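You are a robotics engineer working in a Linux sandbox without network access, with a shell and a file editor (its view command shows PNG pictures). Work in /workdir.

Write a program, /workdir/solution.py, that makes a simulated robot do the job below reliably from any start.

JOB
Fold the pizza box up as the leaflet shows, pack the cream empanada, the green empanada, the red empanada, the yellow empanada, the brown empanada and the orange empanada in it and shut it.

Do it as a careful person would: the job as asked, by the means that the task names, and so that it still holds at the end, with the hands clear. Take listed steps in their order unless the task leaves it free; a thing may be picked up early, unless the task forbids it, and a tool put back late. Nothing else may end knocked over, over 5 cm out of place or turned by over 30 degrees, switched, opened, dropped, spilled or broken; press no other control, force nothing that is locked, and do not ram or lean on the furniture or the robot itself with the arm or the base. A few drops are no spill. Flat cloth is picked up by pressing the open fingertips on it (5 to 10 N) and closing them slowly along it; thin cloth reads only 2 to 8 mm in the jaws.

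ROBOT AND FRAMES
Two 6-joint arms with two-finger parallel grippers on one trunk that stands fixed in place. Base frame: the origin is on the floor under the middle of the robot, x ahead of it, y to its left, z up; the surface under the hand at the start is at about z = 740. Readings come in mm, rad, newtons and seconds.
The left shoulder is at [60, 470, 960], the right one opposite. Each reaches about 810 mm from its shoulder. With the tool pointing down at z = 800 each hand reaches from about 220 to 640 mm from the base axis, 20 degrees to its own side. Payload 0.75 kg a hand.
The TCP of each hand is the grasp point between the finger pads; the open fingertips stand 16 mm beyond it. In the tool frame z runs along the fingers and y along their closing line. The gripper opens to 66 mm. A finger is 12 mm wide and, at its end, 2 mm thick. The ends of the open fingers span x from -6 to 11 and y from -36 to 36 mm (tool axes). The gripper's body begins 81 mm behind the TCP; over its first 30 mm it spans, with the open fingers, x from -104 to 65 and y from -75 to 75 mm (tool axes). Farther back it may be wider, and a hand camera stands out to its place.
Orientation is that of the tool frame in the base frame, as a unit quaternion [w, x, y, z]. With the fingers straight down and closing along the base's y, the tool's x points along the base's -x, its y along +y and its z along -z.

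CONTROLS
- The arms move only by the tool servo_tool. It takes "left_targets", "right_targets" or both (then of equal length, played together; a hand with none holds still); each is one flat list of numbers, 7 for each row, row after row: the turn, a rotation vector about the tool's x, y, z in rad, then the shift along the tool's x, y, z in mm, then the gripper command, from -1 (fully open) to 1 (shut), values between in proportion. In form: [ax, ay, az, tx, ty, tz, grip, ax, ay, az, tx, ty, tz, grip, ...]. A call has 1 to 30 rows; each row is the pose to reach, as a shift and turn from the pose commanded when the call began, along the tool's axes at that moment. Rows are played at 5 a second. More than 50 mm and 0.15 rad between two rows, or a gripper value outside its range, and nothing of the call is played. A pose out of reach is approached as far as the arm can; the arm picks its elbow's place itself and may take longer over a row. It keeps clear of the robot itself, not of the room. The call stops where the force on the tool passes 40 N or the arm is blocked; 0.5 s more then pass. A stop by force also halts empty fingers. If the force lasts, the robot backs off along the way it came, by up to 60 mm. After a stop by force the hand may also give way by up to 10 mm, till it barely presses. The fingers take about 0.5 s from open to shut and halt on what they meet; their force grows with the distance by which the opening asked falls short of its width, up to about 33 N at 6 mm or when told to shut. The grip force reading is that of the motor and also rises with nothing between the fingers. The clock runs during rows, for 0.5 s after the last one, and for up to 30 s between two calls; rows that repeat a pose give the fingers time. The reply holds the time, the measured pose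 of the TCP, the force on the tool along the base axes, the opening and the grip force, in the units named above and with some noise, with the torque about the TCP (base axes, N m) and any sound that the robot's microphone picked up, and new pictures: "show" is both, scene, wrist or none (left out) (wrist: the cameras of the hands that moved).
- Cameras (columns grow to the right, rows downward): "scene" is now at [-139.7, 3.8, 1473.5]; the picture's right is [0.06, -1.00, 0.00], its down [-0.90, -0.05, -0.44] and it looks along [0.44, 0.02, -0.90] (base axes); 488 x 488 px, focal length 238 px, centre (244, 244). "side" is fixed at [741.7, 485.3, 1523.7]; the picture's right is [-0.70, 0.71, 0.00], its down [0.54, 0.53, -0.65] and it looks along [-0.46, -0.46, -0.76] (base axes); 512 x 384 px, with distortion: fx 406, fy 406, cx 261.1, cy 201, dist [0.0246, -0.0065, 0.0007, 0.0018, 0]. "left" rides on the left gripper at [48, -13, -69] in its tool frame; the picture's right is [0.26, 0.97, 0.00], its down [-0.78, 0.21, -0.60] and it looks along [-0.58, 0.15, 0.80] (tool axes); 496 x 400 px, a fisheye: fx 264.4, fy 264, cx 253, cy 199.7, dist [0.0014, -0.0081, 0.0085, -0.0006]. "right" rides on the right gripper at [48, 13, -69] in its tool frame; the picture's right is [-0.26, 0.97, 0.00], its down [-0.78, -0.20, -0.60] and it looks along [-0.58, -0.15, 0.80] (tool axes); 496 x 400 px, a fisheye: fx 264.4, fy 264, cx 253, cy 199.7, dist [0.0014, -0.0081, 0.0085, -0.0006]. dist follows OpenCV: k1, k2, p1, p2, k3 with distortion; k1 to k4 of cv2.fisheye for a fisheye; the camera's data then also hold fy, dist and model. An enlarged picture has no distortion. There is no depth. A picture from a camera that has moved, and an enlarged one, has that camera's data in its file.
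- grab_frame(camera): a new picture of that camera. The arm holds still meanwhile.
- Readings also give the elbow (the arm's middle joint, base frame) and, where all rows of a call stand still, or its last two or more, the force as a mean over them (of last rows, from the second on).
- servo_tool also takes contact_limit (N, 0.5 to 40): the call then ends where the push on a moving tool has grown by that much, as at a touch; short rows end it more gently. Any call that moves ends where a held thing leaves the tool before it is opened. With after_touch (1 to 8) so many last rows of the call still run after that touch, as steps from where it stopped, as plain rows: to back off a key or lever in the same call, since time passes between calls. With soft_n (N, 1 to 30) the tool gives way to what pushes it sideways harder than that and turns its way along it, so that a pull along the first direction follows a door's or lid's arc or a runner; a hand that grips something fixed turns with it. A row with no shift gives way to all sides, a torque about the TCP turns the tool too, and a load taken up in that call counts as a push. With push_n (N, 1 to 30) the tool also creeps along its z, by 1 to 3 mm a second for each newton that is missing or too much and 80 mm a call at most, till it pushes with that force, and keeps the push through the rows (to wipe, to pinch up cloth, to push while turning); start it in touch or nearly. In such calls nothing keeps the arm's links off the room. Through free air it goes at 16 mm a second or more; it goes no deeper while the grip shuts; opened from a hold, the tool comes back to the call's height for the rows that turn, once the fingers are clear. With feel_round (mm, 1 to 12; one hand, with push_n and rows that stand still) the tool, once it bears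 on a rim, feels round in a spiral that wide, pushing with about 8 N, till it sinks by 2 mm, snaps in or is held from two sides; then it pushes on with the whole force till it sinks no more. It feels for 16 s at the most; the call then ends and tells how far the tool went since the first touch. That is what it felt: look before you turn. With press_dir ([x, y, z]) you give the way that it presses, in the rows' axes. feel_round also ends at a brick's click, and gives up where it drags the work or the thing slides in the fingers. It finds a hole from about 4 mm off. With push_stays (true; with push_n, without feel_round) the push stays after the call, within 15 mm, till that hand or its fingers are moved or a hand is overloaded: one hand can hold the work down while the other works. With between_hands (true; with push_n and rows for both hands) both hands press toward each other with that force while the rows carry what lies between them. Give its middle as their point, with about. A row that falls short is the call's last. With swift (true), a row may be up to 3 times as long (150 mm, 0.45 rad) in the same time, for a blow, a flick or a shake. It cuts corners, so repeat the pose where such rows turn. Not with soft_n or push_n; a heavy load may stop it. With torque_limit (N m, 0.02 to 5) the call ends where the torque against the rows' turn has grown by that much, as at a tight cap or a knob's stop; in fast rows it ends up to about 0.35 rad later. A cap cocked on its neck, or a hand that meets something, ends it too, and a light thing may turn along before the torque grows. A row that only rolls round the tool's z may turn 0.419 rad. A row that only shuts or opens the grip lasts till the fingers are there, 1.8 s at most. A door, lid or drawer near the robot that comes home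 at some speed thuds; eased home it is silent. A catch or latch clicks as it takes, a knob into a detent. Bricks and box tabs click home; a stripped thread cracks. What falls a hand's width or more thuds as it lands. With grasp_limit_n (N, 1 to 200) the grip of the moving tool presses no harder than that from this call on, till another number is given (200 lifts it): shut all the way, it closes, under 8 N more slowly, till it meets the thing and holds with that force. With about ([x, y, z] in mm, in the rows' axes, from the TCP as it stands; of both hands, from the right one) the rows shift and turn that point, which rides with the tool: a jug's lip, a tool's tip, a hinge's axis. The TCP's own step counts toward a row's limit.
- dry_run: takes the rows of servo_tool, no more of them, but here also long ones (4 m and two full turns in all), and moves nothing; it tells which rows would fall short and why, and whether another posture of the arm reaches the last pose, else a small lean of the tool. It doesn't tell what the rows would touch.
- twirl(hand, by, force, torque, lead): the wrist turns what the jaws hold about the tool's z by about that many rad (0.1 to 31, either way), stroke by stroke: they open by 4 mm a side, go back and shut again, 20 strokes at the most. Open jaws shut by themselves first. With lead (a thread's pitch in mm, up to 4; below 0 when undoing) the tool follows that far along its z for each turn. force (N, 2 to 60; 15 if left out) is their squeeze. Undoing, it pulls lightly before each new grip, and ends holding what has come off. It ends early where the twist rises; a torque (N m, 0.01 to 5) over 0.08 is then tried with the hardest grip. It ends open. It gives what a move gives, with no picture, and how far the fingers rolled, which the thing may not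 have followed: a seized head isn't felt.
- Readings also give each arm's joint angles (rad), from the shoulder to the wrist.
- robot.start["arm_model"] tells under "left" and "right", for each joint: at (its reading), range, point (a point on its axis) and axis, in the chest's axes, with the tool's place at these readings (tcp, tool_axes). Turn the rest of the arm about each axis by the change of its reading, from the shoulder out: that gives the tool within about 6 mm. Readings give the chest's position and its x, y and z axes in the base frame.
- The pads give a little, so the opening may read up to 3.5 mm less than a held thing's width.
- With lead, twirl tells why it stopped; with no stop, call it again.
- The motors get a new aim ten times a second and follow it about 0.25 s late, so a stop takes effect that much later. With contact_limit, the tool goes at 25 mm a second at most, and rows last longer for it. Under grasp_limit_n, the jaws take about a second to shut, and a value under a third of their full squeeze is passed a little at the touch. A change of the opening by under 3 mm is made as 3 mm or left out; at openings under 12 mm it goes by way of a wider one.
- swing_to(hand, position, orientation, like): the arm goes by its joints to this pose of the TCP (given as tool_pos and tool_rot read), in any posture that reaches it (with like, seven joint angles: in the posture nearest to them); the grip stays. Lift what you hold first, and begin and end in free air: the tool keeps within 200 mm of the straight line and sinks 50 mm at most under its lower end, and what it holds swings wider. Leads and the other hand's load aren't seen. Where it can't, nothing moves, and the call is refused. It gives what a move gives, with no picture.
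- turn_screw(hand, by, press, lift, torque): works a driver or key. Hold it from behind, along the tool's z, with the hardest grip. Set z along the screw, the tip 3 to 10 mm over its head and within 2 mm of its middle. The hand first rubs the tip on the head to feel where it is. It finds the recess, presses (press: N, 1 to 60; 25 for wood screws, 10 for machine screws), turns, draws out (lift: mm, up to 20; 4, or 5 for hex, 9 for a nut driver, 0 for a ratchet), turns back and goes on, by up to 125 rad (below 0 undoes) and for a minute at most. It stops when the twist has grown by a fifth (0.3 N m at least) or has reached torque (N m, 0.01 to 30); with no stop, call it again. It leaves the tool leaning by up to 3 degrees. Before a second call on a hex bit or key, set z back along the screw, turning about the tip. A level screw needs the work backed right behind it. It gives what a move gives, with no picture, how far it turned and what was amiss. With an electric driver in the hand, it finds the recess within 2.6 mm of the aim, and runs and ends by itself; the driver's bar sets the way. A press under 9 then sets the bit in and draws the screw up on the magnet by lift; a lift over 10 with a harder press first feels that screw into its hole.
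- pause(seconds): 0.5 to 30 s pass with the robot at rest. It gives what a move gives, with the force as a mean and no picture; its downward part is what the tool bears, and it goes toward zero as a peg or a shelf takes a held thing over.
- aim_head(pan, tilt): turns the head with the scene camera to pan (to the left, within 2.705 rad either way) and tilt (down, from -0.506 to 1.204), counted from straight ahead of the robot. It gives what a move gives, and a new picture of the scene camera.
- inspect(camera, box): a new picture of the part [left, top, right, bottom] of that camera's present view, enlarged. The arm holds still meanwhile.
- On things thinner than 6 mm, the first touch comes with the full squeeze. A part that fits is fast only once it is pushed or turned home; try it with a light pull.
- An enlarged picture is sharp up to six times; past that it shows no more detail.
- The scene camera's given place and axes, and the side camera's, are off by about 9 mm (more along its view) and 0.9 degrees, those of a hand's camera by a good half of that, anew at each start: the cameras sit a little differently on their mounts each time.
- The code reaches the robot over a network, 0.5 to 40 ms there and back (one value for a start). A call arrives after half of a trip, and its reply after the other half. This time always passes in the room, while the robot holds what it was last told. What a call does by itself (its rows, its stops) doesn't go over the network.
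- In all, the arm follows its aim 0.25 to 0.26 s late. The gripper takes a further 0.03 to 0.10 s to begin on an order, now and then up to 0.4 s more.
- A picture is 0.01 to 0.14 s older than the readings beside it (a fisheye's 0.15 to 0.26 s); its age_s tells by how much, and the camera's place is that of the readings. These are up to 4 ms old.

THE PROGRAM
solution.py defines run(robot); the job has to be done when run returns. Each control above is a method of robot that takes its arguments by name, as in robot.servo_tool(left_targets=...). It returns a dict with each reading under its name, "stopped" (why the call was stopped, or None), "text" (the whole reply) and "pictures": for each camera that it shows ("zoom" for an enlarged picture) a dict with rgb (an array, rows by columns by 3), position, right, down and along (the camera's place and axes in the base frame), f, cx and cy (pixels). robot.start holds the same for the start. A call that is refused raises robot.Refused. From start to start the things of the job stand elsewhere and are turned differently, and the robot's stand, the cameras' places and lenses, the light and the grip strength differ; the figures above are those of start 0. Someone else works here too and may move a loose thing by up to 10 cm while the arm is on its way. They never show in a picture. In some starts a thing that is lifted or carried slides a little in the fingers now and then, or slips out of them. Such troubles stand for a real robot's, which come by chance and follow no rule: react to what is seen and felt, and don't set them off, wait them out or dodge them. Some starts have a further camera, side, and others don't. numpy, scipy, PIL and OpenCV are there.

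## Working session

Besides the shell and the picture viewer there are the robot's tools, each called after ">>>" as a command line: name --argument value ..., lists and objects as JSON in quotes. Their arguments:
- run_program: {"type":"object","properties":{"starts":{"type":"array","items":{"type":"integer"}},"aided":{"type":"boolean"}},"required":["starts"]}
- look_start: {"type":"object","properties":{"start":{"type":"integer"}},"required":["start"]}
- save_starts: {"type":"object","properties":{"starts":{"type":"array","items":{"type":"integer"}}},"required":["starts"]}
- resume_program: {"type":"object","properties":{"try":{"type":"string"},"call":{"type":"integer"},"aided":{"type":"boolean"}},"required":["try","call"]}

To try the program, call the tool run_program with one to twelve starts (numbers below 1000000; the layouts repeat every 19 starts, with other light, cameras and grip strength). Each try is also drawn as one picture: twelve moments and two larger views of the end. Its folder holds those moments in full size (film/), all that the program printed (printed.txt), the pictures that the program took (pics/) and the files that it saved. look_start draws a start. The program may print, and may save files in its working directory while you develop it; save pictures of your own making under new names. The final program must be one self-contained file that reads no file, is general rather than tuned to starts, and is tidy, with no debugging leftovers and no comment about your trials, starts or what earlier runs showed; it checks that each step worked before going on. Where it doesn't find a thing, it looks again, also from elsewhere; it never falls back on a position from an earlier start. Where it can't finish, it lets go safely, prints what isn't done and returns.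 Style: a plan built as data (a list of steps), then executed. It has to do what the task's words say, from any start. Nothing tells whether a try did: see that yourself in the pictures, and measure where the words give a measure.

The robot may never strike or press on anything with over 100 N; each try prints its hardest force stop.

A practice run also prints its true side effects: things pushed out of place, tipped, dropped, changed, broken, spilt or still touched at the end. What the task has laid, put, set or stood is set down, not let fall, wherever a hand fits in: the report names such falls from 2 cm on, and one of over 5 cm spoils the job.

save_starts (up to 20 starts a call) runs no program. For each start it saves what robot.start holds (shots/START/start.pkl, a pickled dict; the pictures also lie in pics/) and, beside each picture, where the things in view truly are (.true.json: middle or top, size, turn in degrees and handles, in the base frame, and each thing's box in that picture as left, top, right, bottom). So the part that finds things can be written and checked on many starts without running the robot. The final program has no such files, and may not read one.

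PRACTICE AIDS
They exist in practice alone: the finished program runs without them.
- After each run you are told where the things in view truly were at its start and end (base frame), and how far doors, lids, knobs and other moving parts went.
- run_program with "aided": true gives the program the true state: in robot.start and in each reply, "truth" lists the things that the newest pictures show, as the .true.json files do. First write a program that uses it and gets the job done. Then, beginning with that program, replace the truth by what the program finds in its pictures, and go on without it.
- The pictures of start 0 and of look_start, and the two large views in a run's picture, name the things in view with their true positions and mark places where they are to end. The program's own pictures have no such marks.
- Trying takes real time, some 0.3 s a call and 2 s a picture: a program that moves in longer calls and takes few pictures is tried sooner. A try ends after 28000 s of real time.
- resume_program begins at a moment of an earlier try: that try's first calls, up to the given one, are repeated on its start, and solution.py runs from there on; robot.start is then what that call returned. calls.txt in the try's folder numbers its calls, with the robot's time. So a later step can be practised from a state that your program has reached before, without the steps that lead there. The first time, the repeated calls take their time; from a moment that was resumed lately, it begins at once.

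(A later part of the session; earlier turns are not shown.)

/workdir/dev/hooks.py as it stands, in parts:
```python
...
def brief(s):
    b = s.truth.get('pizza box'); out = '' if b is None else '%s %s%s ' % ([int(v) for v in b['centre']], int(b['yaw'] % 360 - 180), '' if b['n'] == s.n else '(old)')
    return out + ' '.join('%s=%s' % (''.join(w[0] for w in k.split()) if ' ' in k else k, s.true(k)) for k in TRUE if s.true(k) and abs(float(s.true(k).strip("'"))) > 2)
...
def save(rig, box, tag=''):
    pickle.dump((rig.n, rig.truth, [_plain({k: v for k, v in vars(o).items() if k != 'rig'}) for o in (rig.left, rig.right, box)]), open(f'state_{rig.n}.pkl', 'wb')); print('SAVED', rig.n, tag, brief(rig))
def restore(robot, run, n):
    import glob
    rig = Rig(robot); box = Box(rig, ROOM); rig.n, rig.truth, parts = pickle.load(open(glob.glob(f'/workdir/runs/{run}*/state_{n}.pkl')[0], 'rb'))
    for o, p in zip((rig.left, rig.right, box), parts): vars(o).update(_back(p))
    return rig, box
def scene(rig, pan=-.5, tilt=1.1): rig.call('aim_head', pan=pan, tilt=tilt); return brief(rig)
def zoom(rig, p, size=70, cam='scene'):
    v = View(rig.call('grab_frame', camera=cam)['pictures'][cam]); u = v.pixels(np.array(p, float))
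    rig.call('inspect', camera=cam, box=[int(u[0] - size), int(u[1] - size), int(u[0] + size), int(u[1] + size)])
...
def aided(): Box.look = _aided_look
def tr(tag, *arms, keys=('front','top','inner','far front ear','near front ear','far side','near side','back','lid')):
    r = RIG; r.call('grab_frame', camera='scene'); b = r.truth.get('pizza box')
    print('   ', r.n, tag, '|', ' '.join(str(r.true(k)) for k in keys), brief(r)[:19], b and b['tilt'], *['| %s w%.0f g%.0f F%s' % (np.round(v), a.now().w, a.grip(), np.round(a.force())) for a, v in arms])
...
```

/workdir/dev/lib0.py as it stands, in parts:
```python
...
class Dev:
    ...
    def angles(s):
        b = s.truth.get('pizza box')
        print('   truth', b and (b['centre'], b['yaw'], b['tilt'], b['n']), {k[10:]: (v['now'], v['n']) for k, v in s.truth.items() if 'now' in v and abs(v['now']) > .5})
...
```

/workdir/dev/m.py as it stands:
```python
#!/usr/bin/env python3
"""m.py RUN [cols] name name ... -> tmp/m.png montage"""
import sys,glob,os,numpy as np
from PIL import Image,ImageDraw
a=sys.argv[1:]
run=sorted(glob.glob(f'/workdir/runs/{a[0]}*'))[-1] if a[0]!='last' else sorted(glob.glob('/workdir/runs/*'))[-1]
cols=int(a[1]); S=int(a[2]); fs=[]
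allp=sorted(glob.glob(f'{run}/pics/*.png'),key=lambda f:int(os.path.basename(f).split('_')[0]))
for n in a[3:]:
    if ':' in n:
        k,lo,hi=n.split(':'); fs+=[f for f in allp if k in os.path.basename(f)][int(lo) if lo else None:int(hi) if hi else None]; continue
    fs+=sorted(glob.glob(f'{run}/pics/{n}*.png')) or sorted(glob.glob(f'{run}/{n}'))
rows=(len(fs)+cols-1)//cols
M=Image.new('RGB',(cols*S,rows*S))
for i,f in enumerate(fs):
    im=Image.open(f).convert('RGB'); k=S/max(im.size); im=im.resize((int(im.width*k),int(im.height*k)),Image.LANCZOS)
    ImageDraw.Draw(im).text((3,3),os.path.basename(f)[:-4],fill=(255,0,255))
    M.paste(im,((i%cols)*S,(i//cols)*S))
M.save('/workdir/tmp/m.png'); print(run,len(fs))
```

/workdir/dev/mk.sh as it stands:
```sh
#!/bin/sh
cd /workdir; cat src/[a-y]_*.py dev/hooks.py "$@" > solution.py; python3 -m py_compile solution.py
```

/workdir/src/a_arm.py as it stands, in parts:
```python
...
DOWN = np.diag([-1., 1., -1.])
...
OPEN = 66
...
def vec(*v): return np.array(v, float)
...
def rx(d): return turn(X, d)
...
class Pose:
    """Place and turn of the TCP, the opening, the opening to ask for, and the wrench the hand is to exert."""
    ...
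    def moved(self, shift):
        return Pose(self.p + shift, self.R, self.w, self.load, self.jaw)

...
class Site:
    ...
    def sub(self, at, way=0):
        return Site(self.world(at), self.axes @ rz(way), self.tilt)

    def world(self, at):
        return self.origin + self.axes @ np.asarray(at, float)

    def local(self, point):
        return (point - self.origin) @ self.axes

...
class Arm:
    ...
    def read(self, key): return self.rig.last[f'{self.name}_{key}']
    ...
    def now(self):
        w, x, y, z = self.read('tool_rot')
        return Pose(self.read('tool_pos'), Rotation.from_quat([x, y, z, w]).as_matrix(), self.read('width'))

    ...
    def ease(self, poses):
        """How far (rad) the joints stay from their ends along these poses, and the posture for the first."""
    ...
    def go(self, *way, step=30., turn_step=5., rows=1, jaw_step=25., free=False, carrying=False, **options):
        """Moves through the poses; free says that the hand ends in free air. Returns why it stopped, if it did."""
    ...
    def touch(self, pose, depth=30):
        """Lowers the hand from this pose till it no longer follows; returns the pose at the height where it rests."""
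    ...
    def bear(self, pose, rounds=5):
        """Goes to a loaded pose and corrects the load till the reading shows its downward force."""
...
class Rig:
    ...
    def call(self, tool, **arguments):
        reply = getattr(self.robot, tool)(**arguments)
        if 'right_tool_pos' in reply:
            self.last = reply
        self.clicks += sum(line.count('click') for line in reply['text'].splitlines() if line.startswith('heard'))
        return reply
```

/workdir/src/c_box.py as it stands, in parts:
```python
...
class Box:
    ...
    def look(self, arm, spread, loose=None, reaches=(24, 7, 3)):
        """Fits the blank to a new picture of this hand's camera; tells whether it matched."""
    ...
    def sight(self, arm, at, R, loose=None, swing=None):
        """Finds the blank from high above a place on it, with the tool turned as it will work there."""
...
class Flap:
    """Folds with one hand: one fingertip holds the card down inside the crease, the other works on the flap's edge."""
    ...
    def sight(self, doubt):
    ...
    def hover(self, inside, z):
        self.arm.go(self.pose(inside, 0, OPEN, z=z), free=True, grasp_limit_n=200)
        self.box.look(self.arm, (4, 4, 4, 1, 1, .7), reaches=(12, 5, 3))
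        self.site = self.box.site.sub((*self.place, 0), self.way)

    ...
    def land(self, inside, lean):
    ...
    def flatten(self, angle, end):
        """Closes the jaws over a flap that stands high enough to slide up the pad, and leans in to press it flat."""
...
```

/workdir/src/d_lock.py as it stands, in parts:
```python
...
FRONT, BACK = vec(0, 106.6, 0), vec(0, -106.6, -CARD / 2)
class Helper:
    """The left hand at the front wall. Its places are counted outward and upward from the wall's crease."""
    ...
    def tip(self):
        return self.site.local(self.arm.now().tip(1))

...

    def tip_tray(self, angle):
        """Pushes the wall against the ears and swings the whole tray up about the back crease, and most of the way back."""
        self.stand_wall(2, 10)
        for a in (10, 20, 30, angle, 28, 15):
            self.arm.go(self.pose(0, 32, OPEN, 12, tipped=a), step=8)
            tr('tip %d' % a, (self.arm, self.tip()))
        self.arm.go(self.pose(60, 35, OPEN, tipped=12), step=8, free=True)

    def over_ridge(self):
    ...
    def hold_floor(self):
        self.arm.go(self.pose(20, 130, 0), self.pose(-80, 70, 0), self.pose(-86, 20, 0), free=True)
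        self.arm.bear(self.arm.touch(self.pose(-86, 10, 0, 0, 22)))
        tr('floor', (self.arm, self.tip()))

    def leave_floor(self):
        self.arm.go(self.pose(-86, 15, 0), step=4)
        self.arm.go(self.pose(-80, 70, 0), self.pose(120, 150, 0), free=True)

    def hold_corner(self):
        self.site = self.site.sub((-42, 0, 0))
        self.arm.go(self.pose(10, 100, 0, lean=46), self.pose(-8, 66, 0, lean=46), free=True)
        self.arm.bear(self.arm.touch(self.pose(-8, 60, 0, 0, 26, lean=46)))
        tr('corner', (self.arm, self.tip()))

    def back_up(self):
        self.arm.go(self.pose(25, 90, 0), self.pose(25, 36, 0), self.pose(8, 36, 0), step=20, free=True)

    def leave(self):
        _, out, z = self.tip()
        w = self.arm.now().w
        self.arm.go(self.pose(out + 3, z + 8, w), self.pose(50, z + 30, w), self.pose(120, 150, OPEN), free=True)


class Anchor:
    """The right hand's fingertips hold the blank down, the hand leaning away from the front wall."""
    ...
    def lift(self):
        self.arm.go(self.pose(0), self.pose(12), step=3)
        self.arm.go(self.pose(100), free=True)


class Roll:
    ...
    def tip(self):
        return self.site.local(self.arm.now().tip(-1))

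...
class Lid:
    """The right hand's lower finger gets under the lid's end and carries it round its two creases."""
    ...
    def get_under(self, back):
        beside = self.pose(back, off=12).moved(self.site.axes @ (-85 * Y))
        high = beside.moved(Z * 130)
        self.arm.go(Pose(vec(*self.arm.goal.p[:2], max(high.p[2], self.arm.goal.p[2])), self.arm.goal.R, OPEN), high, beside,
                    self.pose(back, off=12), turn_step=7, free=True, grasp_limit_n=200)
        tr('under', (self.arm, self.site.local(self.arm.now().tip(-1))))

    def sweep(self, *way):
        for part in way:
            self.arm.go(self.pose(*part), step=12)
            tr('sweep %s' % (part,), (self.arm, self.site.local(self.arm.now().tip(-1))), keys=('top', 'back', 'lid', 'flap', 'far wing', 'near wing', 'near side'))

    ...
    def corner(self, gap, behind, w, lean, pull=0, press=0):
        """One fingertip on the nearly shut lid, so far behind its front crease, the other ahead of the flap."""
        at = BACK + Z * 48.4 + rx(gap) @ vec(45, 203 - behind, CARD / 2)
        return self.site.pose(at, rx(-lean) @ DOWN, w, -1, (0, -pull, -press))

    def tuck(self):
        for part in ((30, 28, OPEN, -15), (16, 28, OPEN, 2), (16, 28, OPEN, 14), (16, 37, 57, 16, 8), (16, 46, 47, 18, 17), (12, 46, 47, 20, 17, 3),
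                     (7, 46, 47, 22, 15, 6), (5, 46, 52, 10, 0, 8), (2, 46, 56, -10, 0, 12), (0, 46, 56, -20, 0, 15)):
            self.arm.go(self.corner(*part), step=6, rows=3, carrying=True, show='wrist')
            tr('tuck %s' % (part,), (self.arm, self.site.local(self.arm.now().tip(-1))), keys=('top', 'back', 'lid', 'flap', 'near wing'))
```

View /workdir/tmp/m.png

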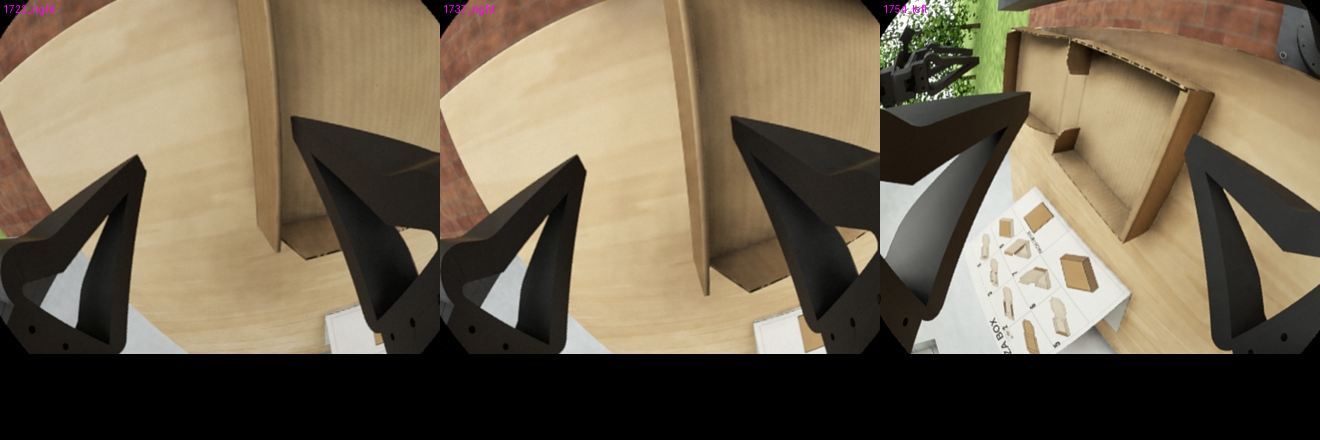

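```bash
cd /workdir; python - <<'EOF'
s=open('src/d_lock.py').read()
s=s.replace('''        self.arm.go(self.pose(10, 100, 0, lean=46), self.pose(-8, 66, 0, lean=46), free=True)
        self.arm.bear(self.arm.touch(self.pose(-8, 60, 0, 0, 26, lean=46)))
''','''        self.arm.go(self.pose(10, 100, 0, lean=46), self.pose(-8, 66, 0, lean=46), free=True)
        tr('above', (self.arm, self.tip()))
        self.box.site = self.site.sub(vec(42, 0, 0) - FRONT)
        print(self.box.look(self.arm, (6, 6, 6, 1.5, 1.5, 1), reaches=(14, 5, 3)))
        self.site = self.box.site.sub(FRONT - vec(42, 0, 0))
        tr('looked', (self.arm, self.tip()))
        pose = self.arm.touch(self.pose(-8, 60, 0, 0, 26, lean=46))
        tr('touched', (self.arm, self.tip()))
        self.arm.bear(pose)
''')
s=s.replace('''        beside = self.pose(back, off=12).moved(self.site.axes @ (-85 * Y))
        high = beside.moved(Z * 130)
        self.arm.go(Pose(vec(*self.arm.goal.p[:2], max(high.p[2], self.arm.goal.p[2])), self.arm.goal.R, OPEN), high, beside,
                    self.pose(back, off=12), turn_step=7, free=True, grasp_limit_n=200)
''','''        under = self.pose(back, off=12)
        beside = under.moved(-80 * under.R[:, 2])
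        high = beside.moved(Z * 60)
        self.arm.go(Pose(vec(*self.arm.goal.p[:2], max(high.p[2], self.arm.goal.p[2])), self.arm.goal.R, OPEN), high, beside,
                    under, turn_step=7, free=True, grasp_limit_n=200)
''')
open('src/d_lock.py','w').write(s)
EOF
cat > dev/t12.py <<'EOF'
def run(robot):
    aided(); rig,box=restore(robot,'098_start4',1650); a,l=rig.right,rig.left
    box.sight(a,(0,-300),DOWN,swing=a.ease([box.site.pose((0,-300,170),DOWN,OPEN)])[1]); s=box.site; h=Helper(box); h.hold_floor()
    P=lambda y,z,f=0: s.pose((0,y,z),DOWN,0,force=(0,0,-f))
    a.go(P(-315,120),P(-315,45),P(-360,35),P(-380,20),P(-385,0,5),P(-385,0,18),step=8); print(scene(rig)); a.go(P(-385,10),P(-385,120),free=True)
    h.leave_floor(); f=Flap(box,'flap'); f.sight(3); print(brief(rig))
    f.width=40; f.hover(25,90); f.land(25,0); h0=f.hover; f.hover=f.land=lambda *k:0
    f.flatten(max(box.angles['flap'],25),108); f.sight(3); print(f.log); save(rig,box,'flap')
    box.sight(a,(0,-150),DOWN,swing=a.ease([box.site.pose((0,-150,170),DOWN,OPEN)])[1]); box.rs=box.site; h=Helper(box); box.ls=h.site; h.hold_corner()
    if h.tip()[2]<35: return
    lid=Lid(box,box.rs); b=box.angles['back']; lid.get_under(b)
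    lid.sweep((b,),(25,),(40,5),(60,12),(80,22),(90,40),(90,55)); save(rig,box,'swept'); lid.tuck()
    a.go(lid.corner(3,46,56,-20),lid.corner(30,46,56,-20).moved(vec(0,-50,100)),free=True); h.leave(); print(scene(rig)); zoom(rig,box.site.world((0,0,60)),60)
    rig.call('pause',seconds=30); print(scene(rig))
EOF
sh dev/mk.sh dev/t12.py
```

```text
(no output)
```

>>> resume_program --try "098_start4" --call 1650 --aided true

```text
start 4: the program ran to its end; ended at 2183 s after 102 calls; force stops 1, the hardest at 40 N; side effects: none; picture: runs/099_start4/film.png
truly, at the start (base frame, mm): pizza box middle [359.0, -200.0, 741.0], turned 179.0 degrees; empanada middle [427.0, 194.0, 754.0], turned -91.0 degrees; pizza box inside top [359.0, -201.0, 743.0], turned 179.0 degrees; empanada middle [436.0, 292.0, 754.0], turned -101.0 degrees; empanada middle [505.0, 187.0, 754.0], turned -98.0 degrees; empanada middle [514.0, 285.0, 754.0], turned -88.0 degrees; empanada middle [582.0, 179.0, 754.0], turned -90.0 degrees; empanada middle [592.0, 278.0, 754.0], turned -99.0 degrees; baking sheet middle [508.0, 236.0, 744.0], turned -95.0 degrees; pizza box front wall middle [360.0, -69.0, 741.0], turned to -0.0 degrees (shut 90.0, open 0.0); pizza box wall top middle [360.0, -42.0, 741.0], turned to 0.0 degrees (shut 90.0, open 0.0); pizza box inner wall middle [360.0, -15.0, 741.0], turned to 0.0 degrees (shut 90.0, open 0.0); pizza box right front ear middle [234.0, -66.0, 741.0], turned to -0.0 degrees (shut 90.0, open 0.0); pizza box left front ear middle [485.0, -69.0, 741.0], turned to -0.0 degrees (shut 90.0, open 0.0); pizza box right side middle [233.0, -199.0, 741.0], turned to 0.0 degrees (shut 90.0, open 0.0); pizza box left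 side middle [484.0, -201.0, 741.0], turned to 0.0 degrees (shut 90.0, open 0.0)
truly, at the end (base frame, mm): pizza box middle [351.0, -185.0, 741.0], turned 172.0 degrees; empanada middle [427.0, 194.0, 754.0], turned -91.0 degrees; pizza box inside top [350.0, -187.0, 743.0], turned 172.0 degrees; empanada middle [436.0, 292.0, 754.0], turned -101.0 degrees; empanada middle [505.0, 187.0, 754.0], turned -98.0 degrees; empanada middle [514.0, 285.0, 754.0], turned -88.0 degrees; empanada middle [582.0, 179.0, 754.0], turned -90.0 degrees; empanada middle [592.0, 278.0, 754.0], turned -99.0 degrees; pizza box right front ear middle [293.0, -72.0, 766.0], turned to 89.6 degrees (shut 90.0, open 0.0); pizza box wall top middle [365.0, -82.0, 790.0], turned to 89.1 degrees (shut 90.0, open 0.0); pizza box front wall middle [365.0, -79.0, 766.0], turned to 89.4 degrees (shut 90.0, open 0.0); pizza box inner wall middle [364.0, -86.0, 766.0], turned to 90.0 degrees (shut 90.0, open 0.0); pizza box left side middle [451.0, -199.0, 766.0], turned to 89.2 degrees (shut 90.0, open 0.0); pizza box left back ear middle [412.0, -292.0, 766.0], turned to 101.8 degrees (shut 90.0, open 0.0); pizza box right side middle [250.0, -171.0, 766.0], turned to 89.2 degrees (shut 90.0, open 0.0); pizza box right back ear middle [262.0, -275.0, 766.0], turned to 93.5 degrees (shut 90.0, open 0.0)
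truly, parts that move: pizza box front wall turns from 90 (shut) to 0 (open) degrees: -0 at the start, -0 to 90.5 on the way, 89.4 at the end; pizza box wall top turns from 90 (shut) to 0 (open) degrees: 0 at the start, 0 to 90.6 on the way, 89.1 at the end; pizza box inner wall turns from 90 (shut) to 0 (open) degrees: 0 at the start, 0 to 90.2 on the way, 90 at the end; pizza box right front ear turns from 90 (shut) to 0 (open) degrees: -0 at the start, -0 to 89.6 on the way, 89.6 at the end; pizza box left front ear turns from 90 (shut) to 0 (open) degrees: -0 at the start, -0 to 90.2 on the way, 89.6 at the end; pizza box right side turns from 90 (shut) to 0 (open) degrees: 0 at the start, 0 to 89.3 on the way, 89.2 at the end; pizza box left side turns from 90 (shut) to 0 (open) degrees: 0 at the start, 0 to 89.3 on the way, 89.2 at the end; pizza box left back ear turns from 90 (shut) to 0 (open) degrees: 101.9 at the start, 101.8 to 101.9 on the way, 101.8 at the end
 90' 90 89' 89 0 -2 [355, -194, 751] -6 5 | [-47.  -1.  47.] w0 g19 F[-1. -4. 25.]
    1711 under | 89 91 90 90' 90 89' 89 0' -3 [355, -194, 749] -6 4 | [ -21. -338.    6.] w66 g0 F[ 1. -1.  0.]
    1713 sweep (0.2,) | 91 0' -3 52 96 94 89 [355, -194, 749] -6 4 | [ -19. -337.    7.] w66 g0 F[ 2. -2. -3.]
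    1715 sweep (25,) | 91 0' -3 52 96 94 89 [354, -193, 748] -6 3 | [ -16. -310.   90.] w66 g0 F[-0.  2. -3.]
    1717 sweep (40, 5) | 91 0' -3 52' 96 94 89 [354, -193, 747] -7 3 | [ -19. -268.  151.] w66 g0 F[ 1. -1. -2.]
    1719 sweep (60, 12) | 91 -2 -3' 52' 96' 94 89 [354, -193, 746] -7 3 | [ -19. -185.  204.] w66 g0 F[-1. -0. -2.]
    1721 sweep (80, 22) | 91 -1 -3' 52' 96' 94' 89 [354, -193, 745] -7 2 | [-18. -81. 212.] w66 g0 F[-2. -2. -0.]
    1723 sweep (90, 40) | 91 -0 -3' 52' 96' 94' 89 [354, -192, 744] -7 2 | [-18.   1. 178.] w66 g0 F[-4. -3. -1.]
    1725 sweep (90, 55) | 91 0 -3' 52' 96' 94' 89 [353, -192, 744] -7 1 | [-16.  31. 145.] w66 g0 F[-2. -3.  0.]
SAVED 1725 swept [353, -192, 744] -7 fs=89 ns=89 fw=96' nw=94' flap=52' front=89 top=91 inner=90 lid=-3' ffe=90' nfe=90 fbe=102 nbe=94
    1727 tuck (30, 28, 66, -15) | 91 0' -3' 52' 94' [353, -192, 743] -7 1 | [ 49.  39. 133.] w66 g0 F[-3. -3.  1.]
    1729 tuck (16, 28, 66, 2) | 91 1 -3' 52' 94' [353, -192, 743] -7 1 | [50. 58. 93.] w66 g0 F[-4. -5.  0.]
    1731 tuck (16, 28, 66, 14) | 91 1 -3' 52' 94' [353, -192, 743] -7 1 | [48. 58. 93.] w66 g0 F[-4. -5.  0.]
    1733 tuck (16, 37, 57, 16, 8) | 91 1 -3' 52' 94' [353, -192, 743] -7 1 | [58. 33. 86.] w57 g0 F[ 5.  6. -1.]
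    1735 tuck (16, 46, 47, 18, 17) | 91 1 -3' 52' 94' [353, -192, 743] -7 1 | [69.  7. 86.] w47 g0 F[ 3.  2. -0.]
    1737 tuck (12, 46, 47, 20, 17, 3) | 91 1 -3' 52' 94' [353, -192, 742] -7 1 | [70.  9. 74.] w47 g0 F[-5. -6.  0.]
    1739 tuck (7, 46, 47, 22, 15, 6) | 91 1 -3' 52' 94' [353, -192, 742] -7 0 | [66. 15. 59.] w47 g0 F[-4. -6.  1.]
    1741 tuck (5, 46, 52, 10, 0, 8) | 91 1 -3' 52' 94' [353, -192, 742] -7 0 | [48. 41. 50.] w50 g0 F[ 5.  5. -2.]
    1743 tuck (2, 46, 56, -10, 0, 12) | 91 1 -3' 52' 94' [353, -192, 742] -7 0 | [41. 40. 38.] w56 g0 F[ 3.  4. -3.]
    1745 tuck (0, 46, 56, -20, 0, 15) | 91 1 -3' 52' 94' [353, -192, 742] -7 0 | [40. 38. 30.] w56 g0 F[ 4.  4. -3.]
[351, -185, 741] -8 fs=89 ns=89 fw=96' nw=94' flap=52' front=89 top=89 inner=90 lid=-3' ffe=90' nfe=90 fbe=102 nbe=94
[351, -185, 741] -8 fs=89 ns=89 fw=96' nw=94' flap=52' front=89 top=89 inner=90 lid=-3' ffe=90' nfe=90 fbe=102 nbe=94
```

```bash
cd /workdir; head -16 runs/099_start4/printed.txt | cut -c1-220
```

```text
  [1658] weak fit (107, np.float64(0.37))
    1664 floor | 89 89 90 90 90' 89' 89 11' -2 [356, -204, 750] -6 5 | [-49. -84.  26.] w0 g18 F[-0. -1. 23.]
[355, -204, 749] -7 fs=89' ns=89 fw=96' nw=94 flap=4 front=89 top=89 inner=90 back=11' lid=-4 ffe=90 nfe=90' fbe=102' nbe=94
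[354, -204, 741] -7 fs=89' ns=89 fw=96 nw=94 flap=34 front=89 top=89 inner=90 ffe=90' nfe=90' fbe=102' nbe=94'
  [1682] stopped in row 5 (right hand): the force on the tool passed its limit at 40 N (the readings are from after the stop); the commande
flatten d24 |w45/44 g0 F8,26 |w36/39 g0 F6,32 |w38/38 g0 F0,8
SAVED 1686 flap [354, -202, 741] -7 fs=89' ns=89 fw=96 nw=94 flap=53 front=89 top=89 inner=90 ffe=90' nfe=90' fbe=102' nbe=94'
    1696 above | 89 89 90 90' 90 89' 89 0 -0' [354, -202, 741] -7 0 | [-42. -12.  71.] w0 g18 F[-1.  5.  3.]
True
    1699 looked | 89 89 90 90' 90 89' 89 0 -0' [354, -202, 741] -7 0 | [-49. -15.  77.] w0 g19 F[-1.  4.  1.]
    1706 touched | 90 89 90 90' 90 89' 89 0 -0' [354, -202, 741] -7 0 | [-45. -12.  47.] w0 g19 F[-2.  5.  8.]
    1709 corner | 89 91 90 90' 90 89' 89 0 -2 [355, -194, 751] -6 5 | [-47.  -1.  47.] w0 g19 F[-1. -4. 25.]
    1711 under | 89 91 90 90' 90 89' 89 0' -3 [355, -194, 749] -6 4 | [ -21. -338.    6.] w66 g0 F[ 1. -1.  0.]
    1713 sweep (0.2,) | 91 0' -3 52 96 94 89 [355, -194, 749] -6 4 | [ -19. -337.    7.] w66 g0 F[ 2. -2. -3.]
    1715 sweep (25,) | 91 0' -3 52 96 94 89 [354, -193, 748] -6 3 | [ -16. -310.   90.] w66 g0 F[-0.  2. -3.]
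    1717 sweep (40, 5) | 91 0' -3 52' 96 94 89 [354, -193, 747] -7 3 | [ -19. -268.  151.] w66 g0 F[ 1. -1. -2.]
```

```bash
cd /workdir; sed -i 's/self.pose(-8, 60, 0, 0, 26, lean=46)/self.pose(-8, 60, 0, 5, 26, lean=46)/' src/d_lock.py
cat > dev/t12.py <<'EOF'
def run(robot):
    aided(); rig,box=restore(robot,'099_start4',1686); a,l=rig.right,rig.left
    an=Anchor(box,(0,-140)); h=Helper(box); h.tip_tray(50); an.lift(); h.leave(); print(scene(rig)); save(rig,box,'tipped')
    box.sight(a,(0,-150),DOWN); box.rs=box.site; h=Helper(box); box.ls=h.site; h.hold_corner()
    if h.tip()[2]<35 or box.angles['back']<3: return
    lid=Lid(box,box.rs); b=box.angles['back']; lid.get_under(b)
    lid.sweep((b,),(25,),(40,5),(60,12),(80,22),(90,40),(90,55)); save(rig,box,'swept'); lid.tuck()
    a.go(lid.corner(3,46,56,-20),lid.corner(30,46,56,-20).moved(vec(0,-50,100)),free=True); h.leave(); print(scene(rig)); zoom(rig,box.site.world((0,0,60)),60)
    rig.call('pause',seconds=30); print(scene(rig))
EOF
sh dev/mk.sh dev/t12.py
```

```text
(no output)
```

>>> resume_program --try "099_start4" --call 1686 --aided true

```text
start 4: the program ran to its end; ended at 2153 s after 59 calls; force stops 1, the hardest at 40 N; side effects: pz box roll is still touched; picture: runs/100_start4/film.png
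truly, at the start (base frame, mm): pizza box middle [359.0, -200.0, 741.0], turned 179.0 degrees; empanada middle [427.0, 194.0, 754.0], turned -91.0 degrees; pizza box inside top [359.0, -201.0, 743.0], turned 179.0 degrees; empanada middle [436.0, 292.0, 754.0], turned -101.0 degrees; empanada middle [505.0, 187.0, 754.0], turned -98.0 degrees; empanada middle [514.0, 285.0, 754.0], turned -88.0 degrees; empanada middle [582.0, 179.0, 754.0], turned -90.0 degrees; empanada middle [592.0, 278.0, 754.0], turned -99.0 degrees; baking sheet middle [508.0, 236.0, 744.0], turned -95.0 degrees; pizza box front wall middle [360.0, -69.0, 741.0], turned to -0.0 degrees (shut 90.0, open 0.0); pizza box wall top middle [360.0, -42.0, 741.0], turned to 0.0 degrees (shut 90.0, open 0.0); pizza box inner wall middle [360.0, -15.0, 741.0], turned to 0.0 degrees (shut 90.0, open 0.0); pizza box right front ear middle [234.0, -66.0, 741.0], turned to -0.0 degrees (shut 90.0, open 0.0); pizza box left front ear middle [485.0, -69.0, 741.0], turned to -0.0 degrees (shut 90.0, open 0.0); pizza box right side middle [233.0, -199.0, 741.0], turned to 0.0 degrees (shut 90.0, open 0.0); pizza box left side middle [484.0, -201.0, 741.0], turned to 0.0 degrees (shut 90.0, open 0.0)
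truly, at the end (base frame, mm): pizza box middle [332.0, -201.0, 742.0], turned 178.0 degrees; empanada middle [427.0, 194.0, 754.0], turned -91.0 degrees; pizza box inside top [332.0, -203.0, 743.0], turned 178.0 degrees; empanada middle [436.0, 292.0, 754.0], turned -101.0 degrees; empanada middle [505.0, 187.0, 754.0], turned -98.0 degrees; empanada middle [514.0, 285.0, 754.0], turned -88.0 degrees; empanada middle [582.0, 179.0, 754.0], turned -90.0 degrees; empanada middle [592.0, 278.0, 754.0], turned -99.0 degrees; pizza box right front ear middle [264.0, -95.0, 766.0], turned to 89.6 degrees (shut 90.0, open 0.0); pizza box wall top middle [336.0, -98.0, 790.0], turned to 88.6 degrees (shut 90.0, open 0.0); pizza box inner wall middle [336.0, -102.0, 766.0], turned to 90.5 degrees (shut 90.0, open 0.0); pizza box front wall middle [336.0, -95.0, 766.0], turned to 89.4 degrees (shut 90.0, open 0.0); pizza box right side middle [230.0, -197.0, 766.0], turned to 89.2 degrees (shut 90.0, open 0.0); pizza box right back ear middle [253.0, -300.0, 766.0], turned to 93.0 degrees (shut 90.0, open 0.0); pizza box back wall middle [327.0, -332.0, 742.0], turned to 0.8 degrees (shut 90.0, open 0.0); pizza box left back ear middle [403.0, -302.0, 766.0], turned to 101.5 degrees (shut 90.0, open 0.0)
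truly, parts that move: pizza box front wall turns from 90 (shut) to 0 (open) degrees: -0 at the start, -0 to 90.5 on the way, 89.4 at the end; pizza box wall top turns from 90 (shut) to 0 (open) degrees: 0 at the start, 0 to 89.6 on the way, 88.6 at the end; pizza box inner wall turns from 90 (shut) to 0 (open) degrees: 0 at the start, 0 to 90.5 on the way, 90.5 at the end; pizza box right front ear turns from 90 (shut) to 0 (open) degrees: -0 at the start, -0 to 90 on the way, 89.6 at the end; pizza box left front ear turns from 90 (shut) to 0 (open) degrees: -0 at the start, -0 to -0 on the way, -0 at the end; pizza box right side turns from 90 (shut) to 0 (open) degrees: 0 at the start, 0 to 89.2 on the way, 89.2 at the end; pizza box left side turns from 90 (shut) to 0 (open) degrees: 0 at the start, 0 to 89.2 on the way, 89.2 at the end; pizza box lid flap turns from 90 (shut) to 0 (open) degrees: 96 at the start, 4.1 to 96 on the way, 53.4 at the end
  [1690] weak fit (119, np.float64(0.36))
    1703 stand | 90 89 90 90' 90 89' 89' 3 0 [345, -209, 747] -5 3 | [-53.  -6.  33.] w66 g1 F[-2. 15.  5.]
    1705 tip 10 | 90 89 90 90' 90 89' 89' 13 0 [342, -213, 765] -4 13 | [-56. -18.  70.] w66 g1 F[2. 8. 0.]
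    1707 tip 20 | 89 89 90 90' 90 89' 89' 26 0 [341, -222, 789] -3 26 | [-56. -35. 105.] w66 g1 F[1. 6. 2.]
    1709 tip 30 | 89 89 90 90' 90 89' 89' 36 0 [340, -231, 804] -3 36 | [-55. -53. 134.] w66 g1 F[3. 6. 2.]
    1711 tip 50 | 89 89 90 90' 90 89' 89' 54 -0 [338, -255, 828] -3 55 | [ -51. -104.  184.] w65 g0 F[-0.  9.  9.]
    1713 tip 28 | 89 89 90 90' 90 89' 89' 33 0 [339, -228, 800] -3 33 | [-57. -49. 128.] w66 g0 F[3. 0. 1.]
    1715 tip 15 | 89 89 90 90' 90 89' 89' 23 0 [338, -219, 782] -2 23 | [-61. -29.  91.] w66 g1 F[0. 6. 4.]
[338, -209, 741] -2 fs=89 ns=89' fw=96 nw=94 flap=53' front=89' top=89 inner=90' ffe=90' nfe=90' fbe=102 nbe=93
SAVED 1720 tipped [338, -209, 741] -2 fs=89 ns=89' fw=96 nw=94 flap=53' front=89' top=89 inner=90' ffe=90' nfe=90' fbe=102 nbe=93
  [1728] left hand out of reach, approached as far as the arm can: row 4 (row 4: the arm can't take that pose from this posture; short by 1
    1729 above | 89 89 90 90' 90 89' 89 0 -0' [338, -209, 741] -2 0 | [-40.  11. 124.] w0 g19 F[1. 0. 0.]
True
    1732 looked | 89 89 90 90' 90 89' 89 0 -0' [338, -209, 741] -2 0 | [-52.   8. 127.] w0 g19 F[ 1. -1.  1.]
    1739 touched | 90 89 90 90' 90 89' 89 0 -0' [338, -209, 741] -2 0 | [-43. -14.  46.] w0 g19 F[-1.  6.  6.]
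  [1740] left hand out of reach, approached as far as the arm can: row 3 (row 3: the arm would meet the robot's body; short by 19.0 mm and 
  [1741] left hand out of reach, approached as far as the arm can: row 2 (row 2: the arm would meet the robot's body; short by 11.0 mm and 
  [1742] left hand out of reach, approached as far as the arm can: row 2 (row 2: the arm would meet the robot's body; short by 23.0 mm and 
  [1743] left hand out of reach, approached as far as the arm can: row 1 (row 1: the arm would meet the robot's body; short by 4.0 mm and 0
  [1744] left hand out of reach, approached as far as the arm can: row 2 (row 2: the arm would meet the robot's body; short by 21.0 mm and 
    1745 corner | 89 89 90 90' 90 89' 89 1 -0' [332, -201, 742] -2 0 | [-51.  -5.  46.] w0 g19 F[ 4. -5.  5.]
```

```bash
cd /workdir; python - <<'EOF'
s=open('src/d_lock.py').read()
s=s.replace("def tip_tray(self, angle):","def tip_tray(self, angle, anchor):")
s=s.replace('''        for a in (10, 20, 30, angle, 28, 15):
            self.arm.go(self.pose(0, 32, OPEN, 12, tipped=a), step=8)
            tr('tip %d' % a, (self.arm, self.tip()))
        self.arm.go(self.pose(60, 35, OPEN, tipped=12), step=8, free=True)
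''','''        self.arm.go(*[self.pose(0, 32, OPEN, 10, tipped=a) for a in (*np.linspace(5, angle, 8), *np.linspace(angle, 24, 6))], step=10)
        tr('tip', (self.arm, self.tip()))
        self.arm.go(self.pose(0, 32, OPEN, 3, tipped=20))
        anchor.lift()
        tr('unanchored', (self.arm, self.tip()))
        self.arm.go(*[self.pose(0, 32, OPEN, tipped=a) for a in (14, 7, 0)], self.pose(40, 35, OPEN), step=6, free=True)
        tr('down', (self.arm, self.tip()))
''')
s=s.replace("(-42, 0, 0)","(-10, 0, 0)").replace("vec(42, 0, 0)","vec(10, 0, 0)")
open('src/d_lock.py','w').write(s)
s=open('dev/t12.py').read()
s=s.replace("h.tip_tray(50); an.lift();","h.tip_tray(62,an);")
open('dev/t12.py','w').write(s)
EOF
sh dev/mk.sh dev/t12.py
```

```text
(no output)
```

>>> resume_program --try "099_start4" --call 1686 --aided true

```text
start 4: the program ran to its end; ended at 2226 s after 95 calls; force stops 1, the hardest at 45 N; side effects: none; picture: runs/101_start4/film.png
truly, at the start (base frame, mm): pizza box middle [359.0, -200.0, 741.0], turned 179.0 degrees; empanada middle [427.0, 194.0, 754.0], turned -91.0 degrees; pizza box inside top [359.0, -201.0, 743.0], turned 179.0 degrees; empanada middle [436.0, 292.0, 754.0], turned -101.0 degrees; empanada middle [505.0, 187.0, 754.0], turned -98.0 degrees; empanada middle [514.0, 285.0, 754.0], turned -88.0 degrees; empanada middle [582.0, 179.0, 754.0], turned -90.0 degrees; empanada middle [592.0, 278.0, 754.0], turned -99.0 degrees; baking sheet middle [508.0, 236.0, 744.0], turned -95.0 degrees; pizza box front wall middle [360.0, -69.0, 741.0], turned to -0.0 degrees (shut 90.0, open 0.0); pizza box wall top middle [360.0, -42.0, 741.0], turned to 0.0 degrees (shut 90.0, open 0.0);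 pizza box inner wall middle [360.0, -15.0, 741.0], turned to 0.0 degrees (shut 90.0, open 0.0); pizza box right front ear middle [234.0, -66.0, 741.0], turned to -0.0 degrees (shut 90.0, open 0.0); pizza box left front ear middle [485.0, -69.0, 741.0], turned to -0.0 degrees (shut 90.0, open 0.0); pizza box right side middle [233.0, -199.0, 741.0], turned to 0.0 degrees (shut 90.0, open 0.0); pizza box left side middle [484.0, -201.0, 741.0], turned to 0.0 degrees (shut 90.0, open 0.0)
truly, at the end (base frame, mm): pizza box middle [330.0, -218.0, 741.0], turned 178.0 degrees; empanada middle [427.0, 194.0, 754.0], turned -91.0 degrees; pizza box inside top [330.0, -220.0, 743.0], turned 178.0 degrees; empanada middle [436.0, 292.0, 754.0], turned -101.0 degrees; empanada middle [505.0, 187.0, 754.0], turned -98.0 degrees; empanada middle [514.0, 285.0, 754.0], turned -88.0 degrees; empanada middle [582.0, 179.0, 754.0], turned -90.0 degrees; empanada middle [592.0, 278.0, 754.0], turned -99.0 degrees; pizza box lid flap middle [328.0, -295.0, 982.0], turned to 64.0 degrees (shut 90.0, open 0.0); pizza box left lid wing middle [422.0, -319.0, 877.0], turned to 94.8 degrees (shut 90.0, open 0.0); pizza box lid middle [326.0, -335.0, 878.0], turned to 52.1 degrees (shut 90.0, open 0.0); pizza box wall top middle [334.0, -115.0, 789.0], turned to 94.8 degrees (shut 90.0, open 0.0); pizza box front wall middle [334.0, -111.0, 766.0], turned to 89.4 degrees (shut 90.0, open 0.0); pizza box right front ear middle [262.0, -112.0, 766.0], turned to 89.6 degrees (shut 90.0, open 0.0); pizza box inner wall middle [334.0, -118.0, 765.0], turned to 84.4 degrees (shut 90.0, open 0.0); pizza box right lid wing middle [231.0, -312.0, 877.0], turned to 92.6 degrees (shut 90.0, open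 0.0)
truly, parts that move: pizza box front wall turns from 90 (shut) to 0 (open) degrees: -0 at the start, -0 to 90.5 on the way, 89.4 at the end; pizza box wall top turns from 90 (shut) to 0 (open) degrees: 0 at the start, 0 to 95 on the way, 94.8 at the end; pizza box inner wall turns from 90 (shut) to 0 (open) degrees: 0 at the start, 0 to 90.7 on the way, 84.4 at the end; pizza box right front ear turns from 90 (shut) to 0 (open) degrees: -0 at the start, -0 to 90 on the way, 89.6 at the end; pizza box left front ear turns from 90 (shut) to 0 (open) degrees: -0 at the start, -0 to -0 on the way, -0 at the end; pizza box right side turns from 90 (shut) to 0 (open) degrees: 0 at the start, 0 to 89.8 on the way, 89.8 at the end; pizza box left side turns from 90 (shut) to 0 (open) degrees: 0 at the start, 0 to 89.8 on the way, 89.8 at the end; pizza box lid flap turns from 90 (shut) to 0 (open) degrees: 53.4 at the start, 53.2 to 136.7 on the way, 64 at the end
-2. -3.]
    1744 sweep (25,) | 90 7' 0 53 96 94' 89 [334, -209, 743] -1 1 | [ -17. -308.   89.] w66 g0 F[-0.  1. -3.]
    1746 sweep (40, 5) | 91 7' 3 53 96 94' 89 [334, -209, 743] -1 1 | [ -19. -267.  150.] w66 g0 F[ 2. -3. -2.]
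    1748 sweep (60, 12) | 91 7' 8 53 96 94' 89 [333, -209, 744] -1 1 | [ -20. -186.  201.] w66 g0 F[ 3. -2. -2.]
    1750 sweep (80, 22) | 91 7' 10 53 96 94' 89 [333, -209, 743] -1 1 | [-17. -83. 215.] w66 g0 F[ 0. -1. -3.]
    1752 sweep (90, 40) | 91 7' 34 53 96 94' 89 [333, -209, 743] -1 1 | [-16.  -0. 176.] w66 g0 F[-3. -4.  0.]
    1754 sweep (90, 55) | 91 7' 51 53 96' 94 89 [333, -209, 743] -1 1 | [-16.  33. 143.] w66 g0 F[-3. -2.  0.]
SAVED 1754 swept [333, -209, 743] -1 fs=89' ns=89 fw=96' nw=94 flap=53 front=89 top=91 inner=89 back=7' lid=51 ffe=90' nfe=90 fbe=101' nbe=93'
    1756 tuck (30, 28, 66, -15) | 91 7' 57 53 94' [333, -209, 742] -1 1 | [ 48.  41. 131.] w66 g0 F[-3. -3.  0.]
    1758 tuck (16, 28, 66, 2) | 93 7' 57' 55 94 [333, -209, 743] -1 1 | [ 54.  59. 118.] w66 g1 F[-12. -15.  28.]
    1760 tuck (16, 28, 66, 14) | 95 7' 57' 71 95 [334, -208, 741] 0  0 | [ 55.  58. 113.] w66 g0 F[-3. -5. 22.]
    1762 tuck (16, 37, 57, 16, 8) | 95 7' 77 119 95' [333, -208, 741] 0  0 | [51. 40. 97.] w58 g1 F[1. 4. 2.]
    1764 tuck (16, 46, 47, 18, 17) | 95 7' 77 137 95' [327, -211, 741] -4 0 | [50. 31. 95.] w49 g6 F[-2. 15.  4.]
    1766 tuck (12, 46, 47, 20, 17, 3) | 95 7' 81 135 95' [327, -211, 741] -4 0 | [50. 34. 85.] w50 g10 F[-5. 13. 14.]
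    1768 tuck (7, 46, 47, 22, 15, 6) | 95 7' 85 133 95' [327, -211, 741] -4 0 | [50. 37. 73.] w53 g16 F[-4. 13. 16.]
    1770 tuck (5, 46, 52, 10, 0, 8) | 95 7' 87 121 95' [327, -211, 741] -4 0 | [50. 38. 65.] w62 g23 F[ 3.  1. 12.]
    1772 tuck (2, 46, 56, -10, 0, 12) | 95 7' 88 119 95' [327, -211, 741] -4 0 | [47. 41. 61.] w57 g3 F[-6. -7. 23.]
  [1773] stopped in row 3 (right hand): the force on the tool passed its limit at 45 N (the readings are from after the stop); the commande
    1774 tuck (0, 46, 56, -20, 0, 15) | 95 7' 88 119 95' [327, -212, 741] -4 0 | [43. 41. 59.] w56 g0 F[-1. -2.  2.]
  [1776] left hand out of reach, approached as far as the arm can: row 11 (row 11: joint 4 at its end (1 is at the shoulder); short by 26.0
[330, -218, 741] -2 fs=90' ns=90' fw=95 nw=93 flap=64 front=89 top=95 inner=84 back=7' lid=52 ffe=90' nfe=90 fbe=101' nbe=93'
[330, -218, 741] -2 fs=90' ns=90' fw=95 nw=93 flap=64 front=89 top=95 inner=84 back=7' lid=52 ffe=90' nfe=90 fbe=101' nbe=93'
```

```bash
cd /workdir; head -12 runs/101_start4/printed.txt | cut -c1-180; python dev/m.py 101 3 440 right:-10:-4
```

```text
  [1690] weak fit (117, np.float64(0.38))
    1703 stand | 90 89 90 90' 90 89' 89' 3 0 [346, -209, 747] -5 3 | [-53.  -7.  35.] w66 g0 F[-2. 13.  4.]
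    1706 tip | 89 88 91 90' 90 89' 89' 29 0 [343, -223, 793] -4 29 | [-55. -40. 120.] w66 g0 F[2. 0. 0.]
    1710 unanchored | 89 88 91 90' 90 89' 89 6 -2' [337, -218, 741] -1 0 | [-54. -32. 105.] w66 g0 F[-1.  0.  1.]
    1712 down | 89 88 91 90' 90 89' 89' 6 -2 [337, -218, 741] -1 0 | [-48.  39.  34.] w66 g0 F[ 2. -4. -2.]
[337, -218, 741] -1 fs=89' ns=89 fw=96 nw=94 flap=53' front=89' top=88 inner=91' back=6 ffe=90' nfe=90' fbe=101 nbe=93
SAVED 1714 tipped [337, -218, 741] -1 fs=89' ns=89 fw=96 nw=94 flap=53' front=89' top=88 inner=91' back=6 ffe=90' nfe=90' fbe=101 nbe=93
  [1722] left hand out of reach, approached as far as the arm can: row 4 (row 4: the arm can't take that pose from this posture; short by 7
    1723 above | 89 88 91 90' 90 89' 89 6 -2' [337, -218, 741] -1 0 | [-48.   9. 116.] w0 g19 F[-0.  2.  2.]
True
    1726 looked | 89 88 91 90' 90 89' 89 6 -2' [337, -218, 741] -1 0 | [-62.   6. 120.] w0 g19 F[0. 2. 1.]
    1734 touched | 89 88 91 90' 90 89 89 7 -2' [337, -219, 742] -1 0 | [-43. -18.  46.] w0 g19 F[-2.  4.  6.]
/workdir/runs/101_start4 6
```

View /workdir/tmp/m.png

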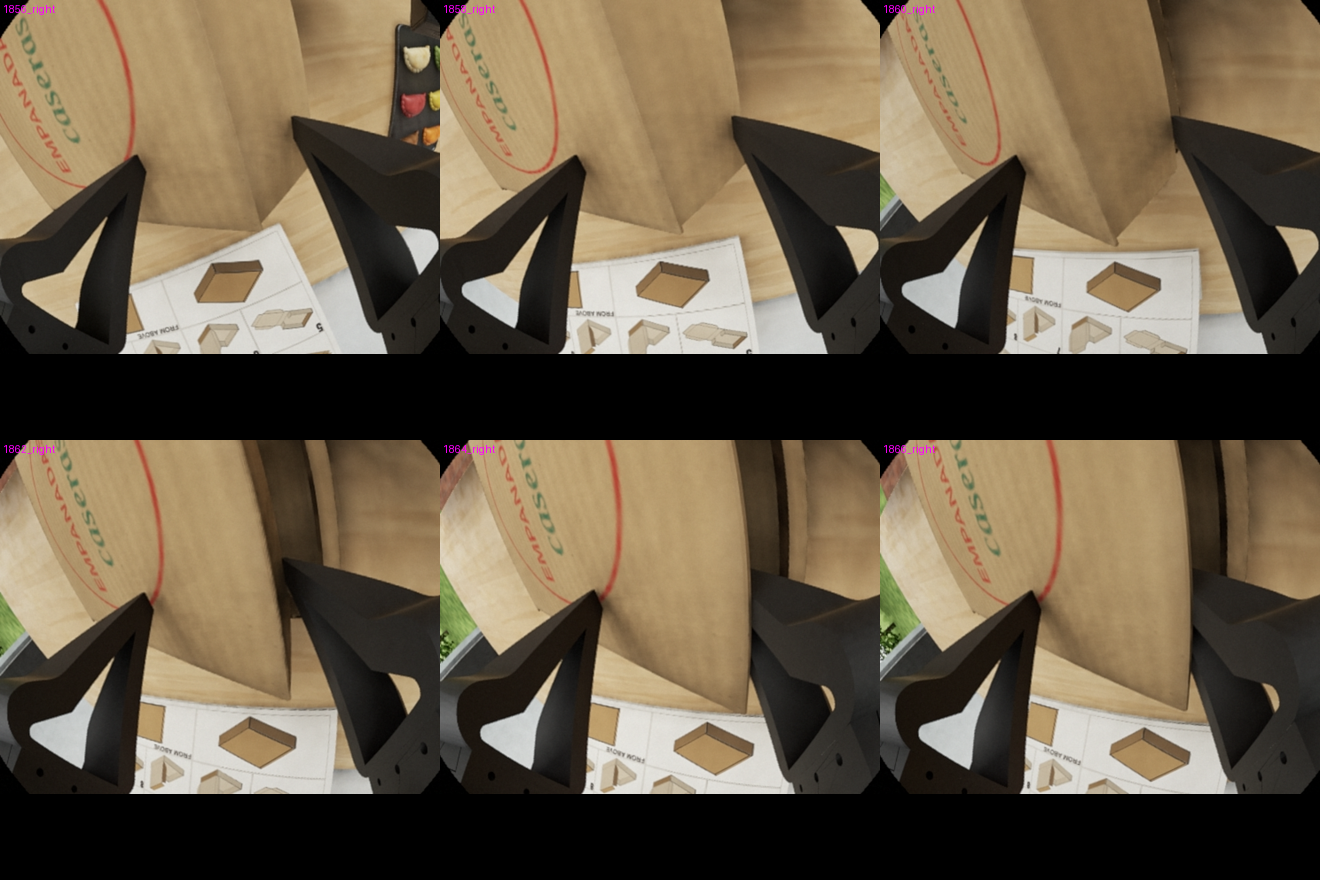

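```bash
cd /workdir; cat > dev/t12.py <<'EOF'
def run(robot):
    aided(); rig,box=restore(robot,'101_start4',1714); a,l=rig.right,rig.left
    box.sight(a,(0,-150),DOWN); box.rs=rs=box.site; h=Helper(box); box.ls=ls=h.site
    B=lambda s,z,f=0: ls.pose((-10,s,z),rx(-50)@DOWN,0,force=(0,0,-f))
    l.go(B(40,90),B(30,30),B(8,30),free=True)
    lid=Lid(box,box.rs); b=box.angles['back']; lid.get_under(b)
    a.go(*[lid.pose(*p) for p in ((b,),(15,),(25,),(40,5),(50,8),(60,12),(70,17),(80,22),(90,30),(90,45))],step=15)
    A=lambda gap,d,lean,w=0,f=0: rs.pose(BACK+Z*48.4+rx(gap)@vec(0,d,1.5),rx(lean)@DOWN,w,-1,(0,0,-f))
    def T(tag): tr(tag,(a,rs.local(a.now().tip(-1))),(l,ls.local(l.now().tip())),keys=('back','lid','flap','near wing'))
    a.go(A(42,170,56,66),A(35,120,52,20),A(25,95,40),step=10); T('slid')
    l.go(B(50,30),B(50,75),free=True); a.go(A(17,95,35),step=5); T('held'); save(rig,box,'held')
    for s,z in ((20,82),(5,78),(-10,75),(-22,74)): l.go(B(s,z),step=5,show='wrist'); T('push')
    for gap,s,z in ((13,-21,62),(9,-19,50)): l.go(B(s,z),step=5); a.go(A(gap,95,35)); T('down')
    a.go(A(5,95,35,f=8),rows=2); T('press'); l.go(B(-10,52),B(30,60),step=5); T('out')
    a.go(A(0,95,35,f=18),rows=3); T('home'); a.go(A(0,95,35),A(0,95,35).moved(Z*20),step=3); T('off')
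    a.go(A(0,95,35).moved(vec(0,-150,250)),free=True); print(scene(rig)); zoom(rig,box.site.world((0,0,60)),60)
    for i in range(2): rig.call('pause',seconds=30); print(scene(rig))
EOF
sh dev/mk.sh dev/t12.py
```

```text
(no output)
```

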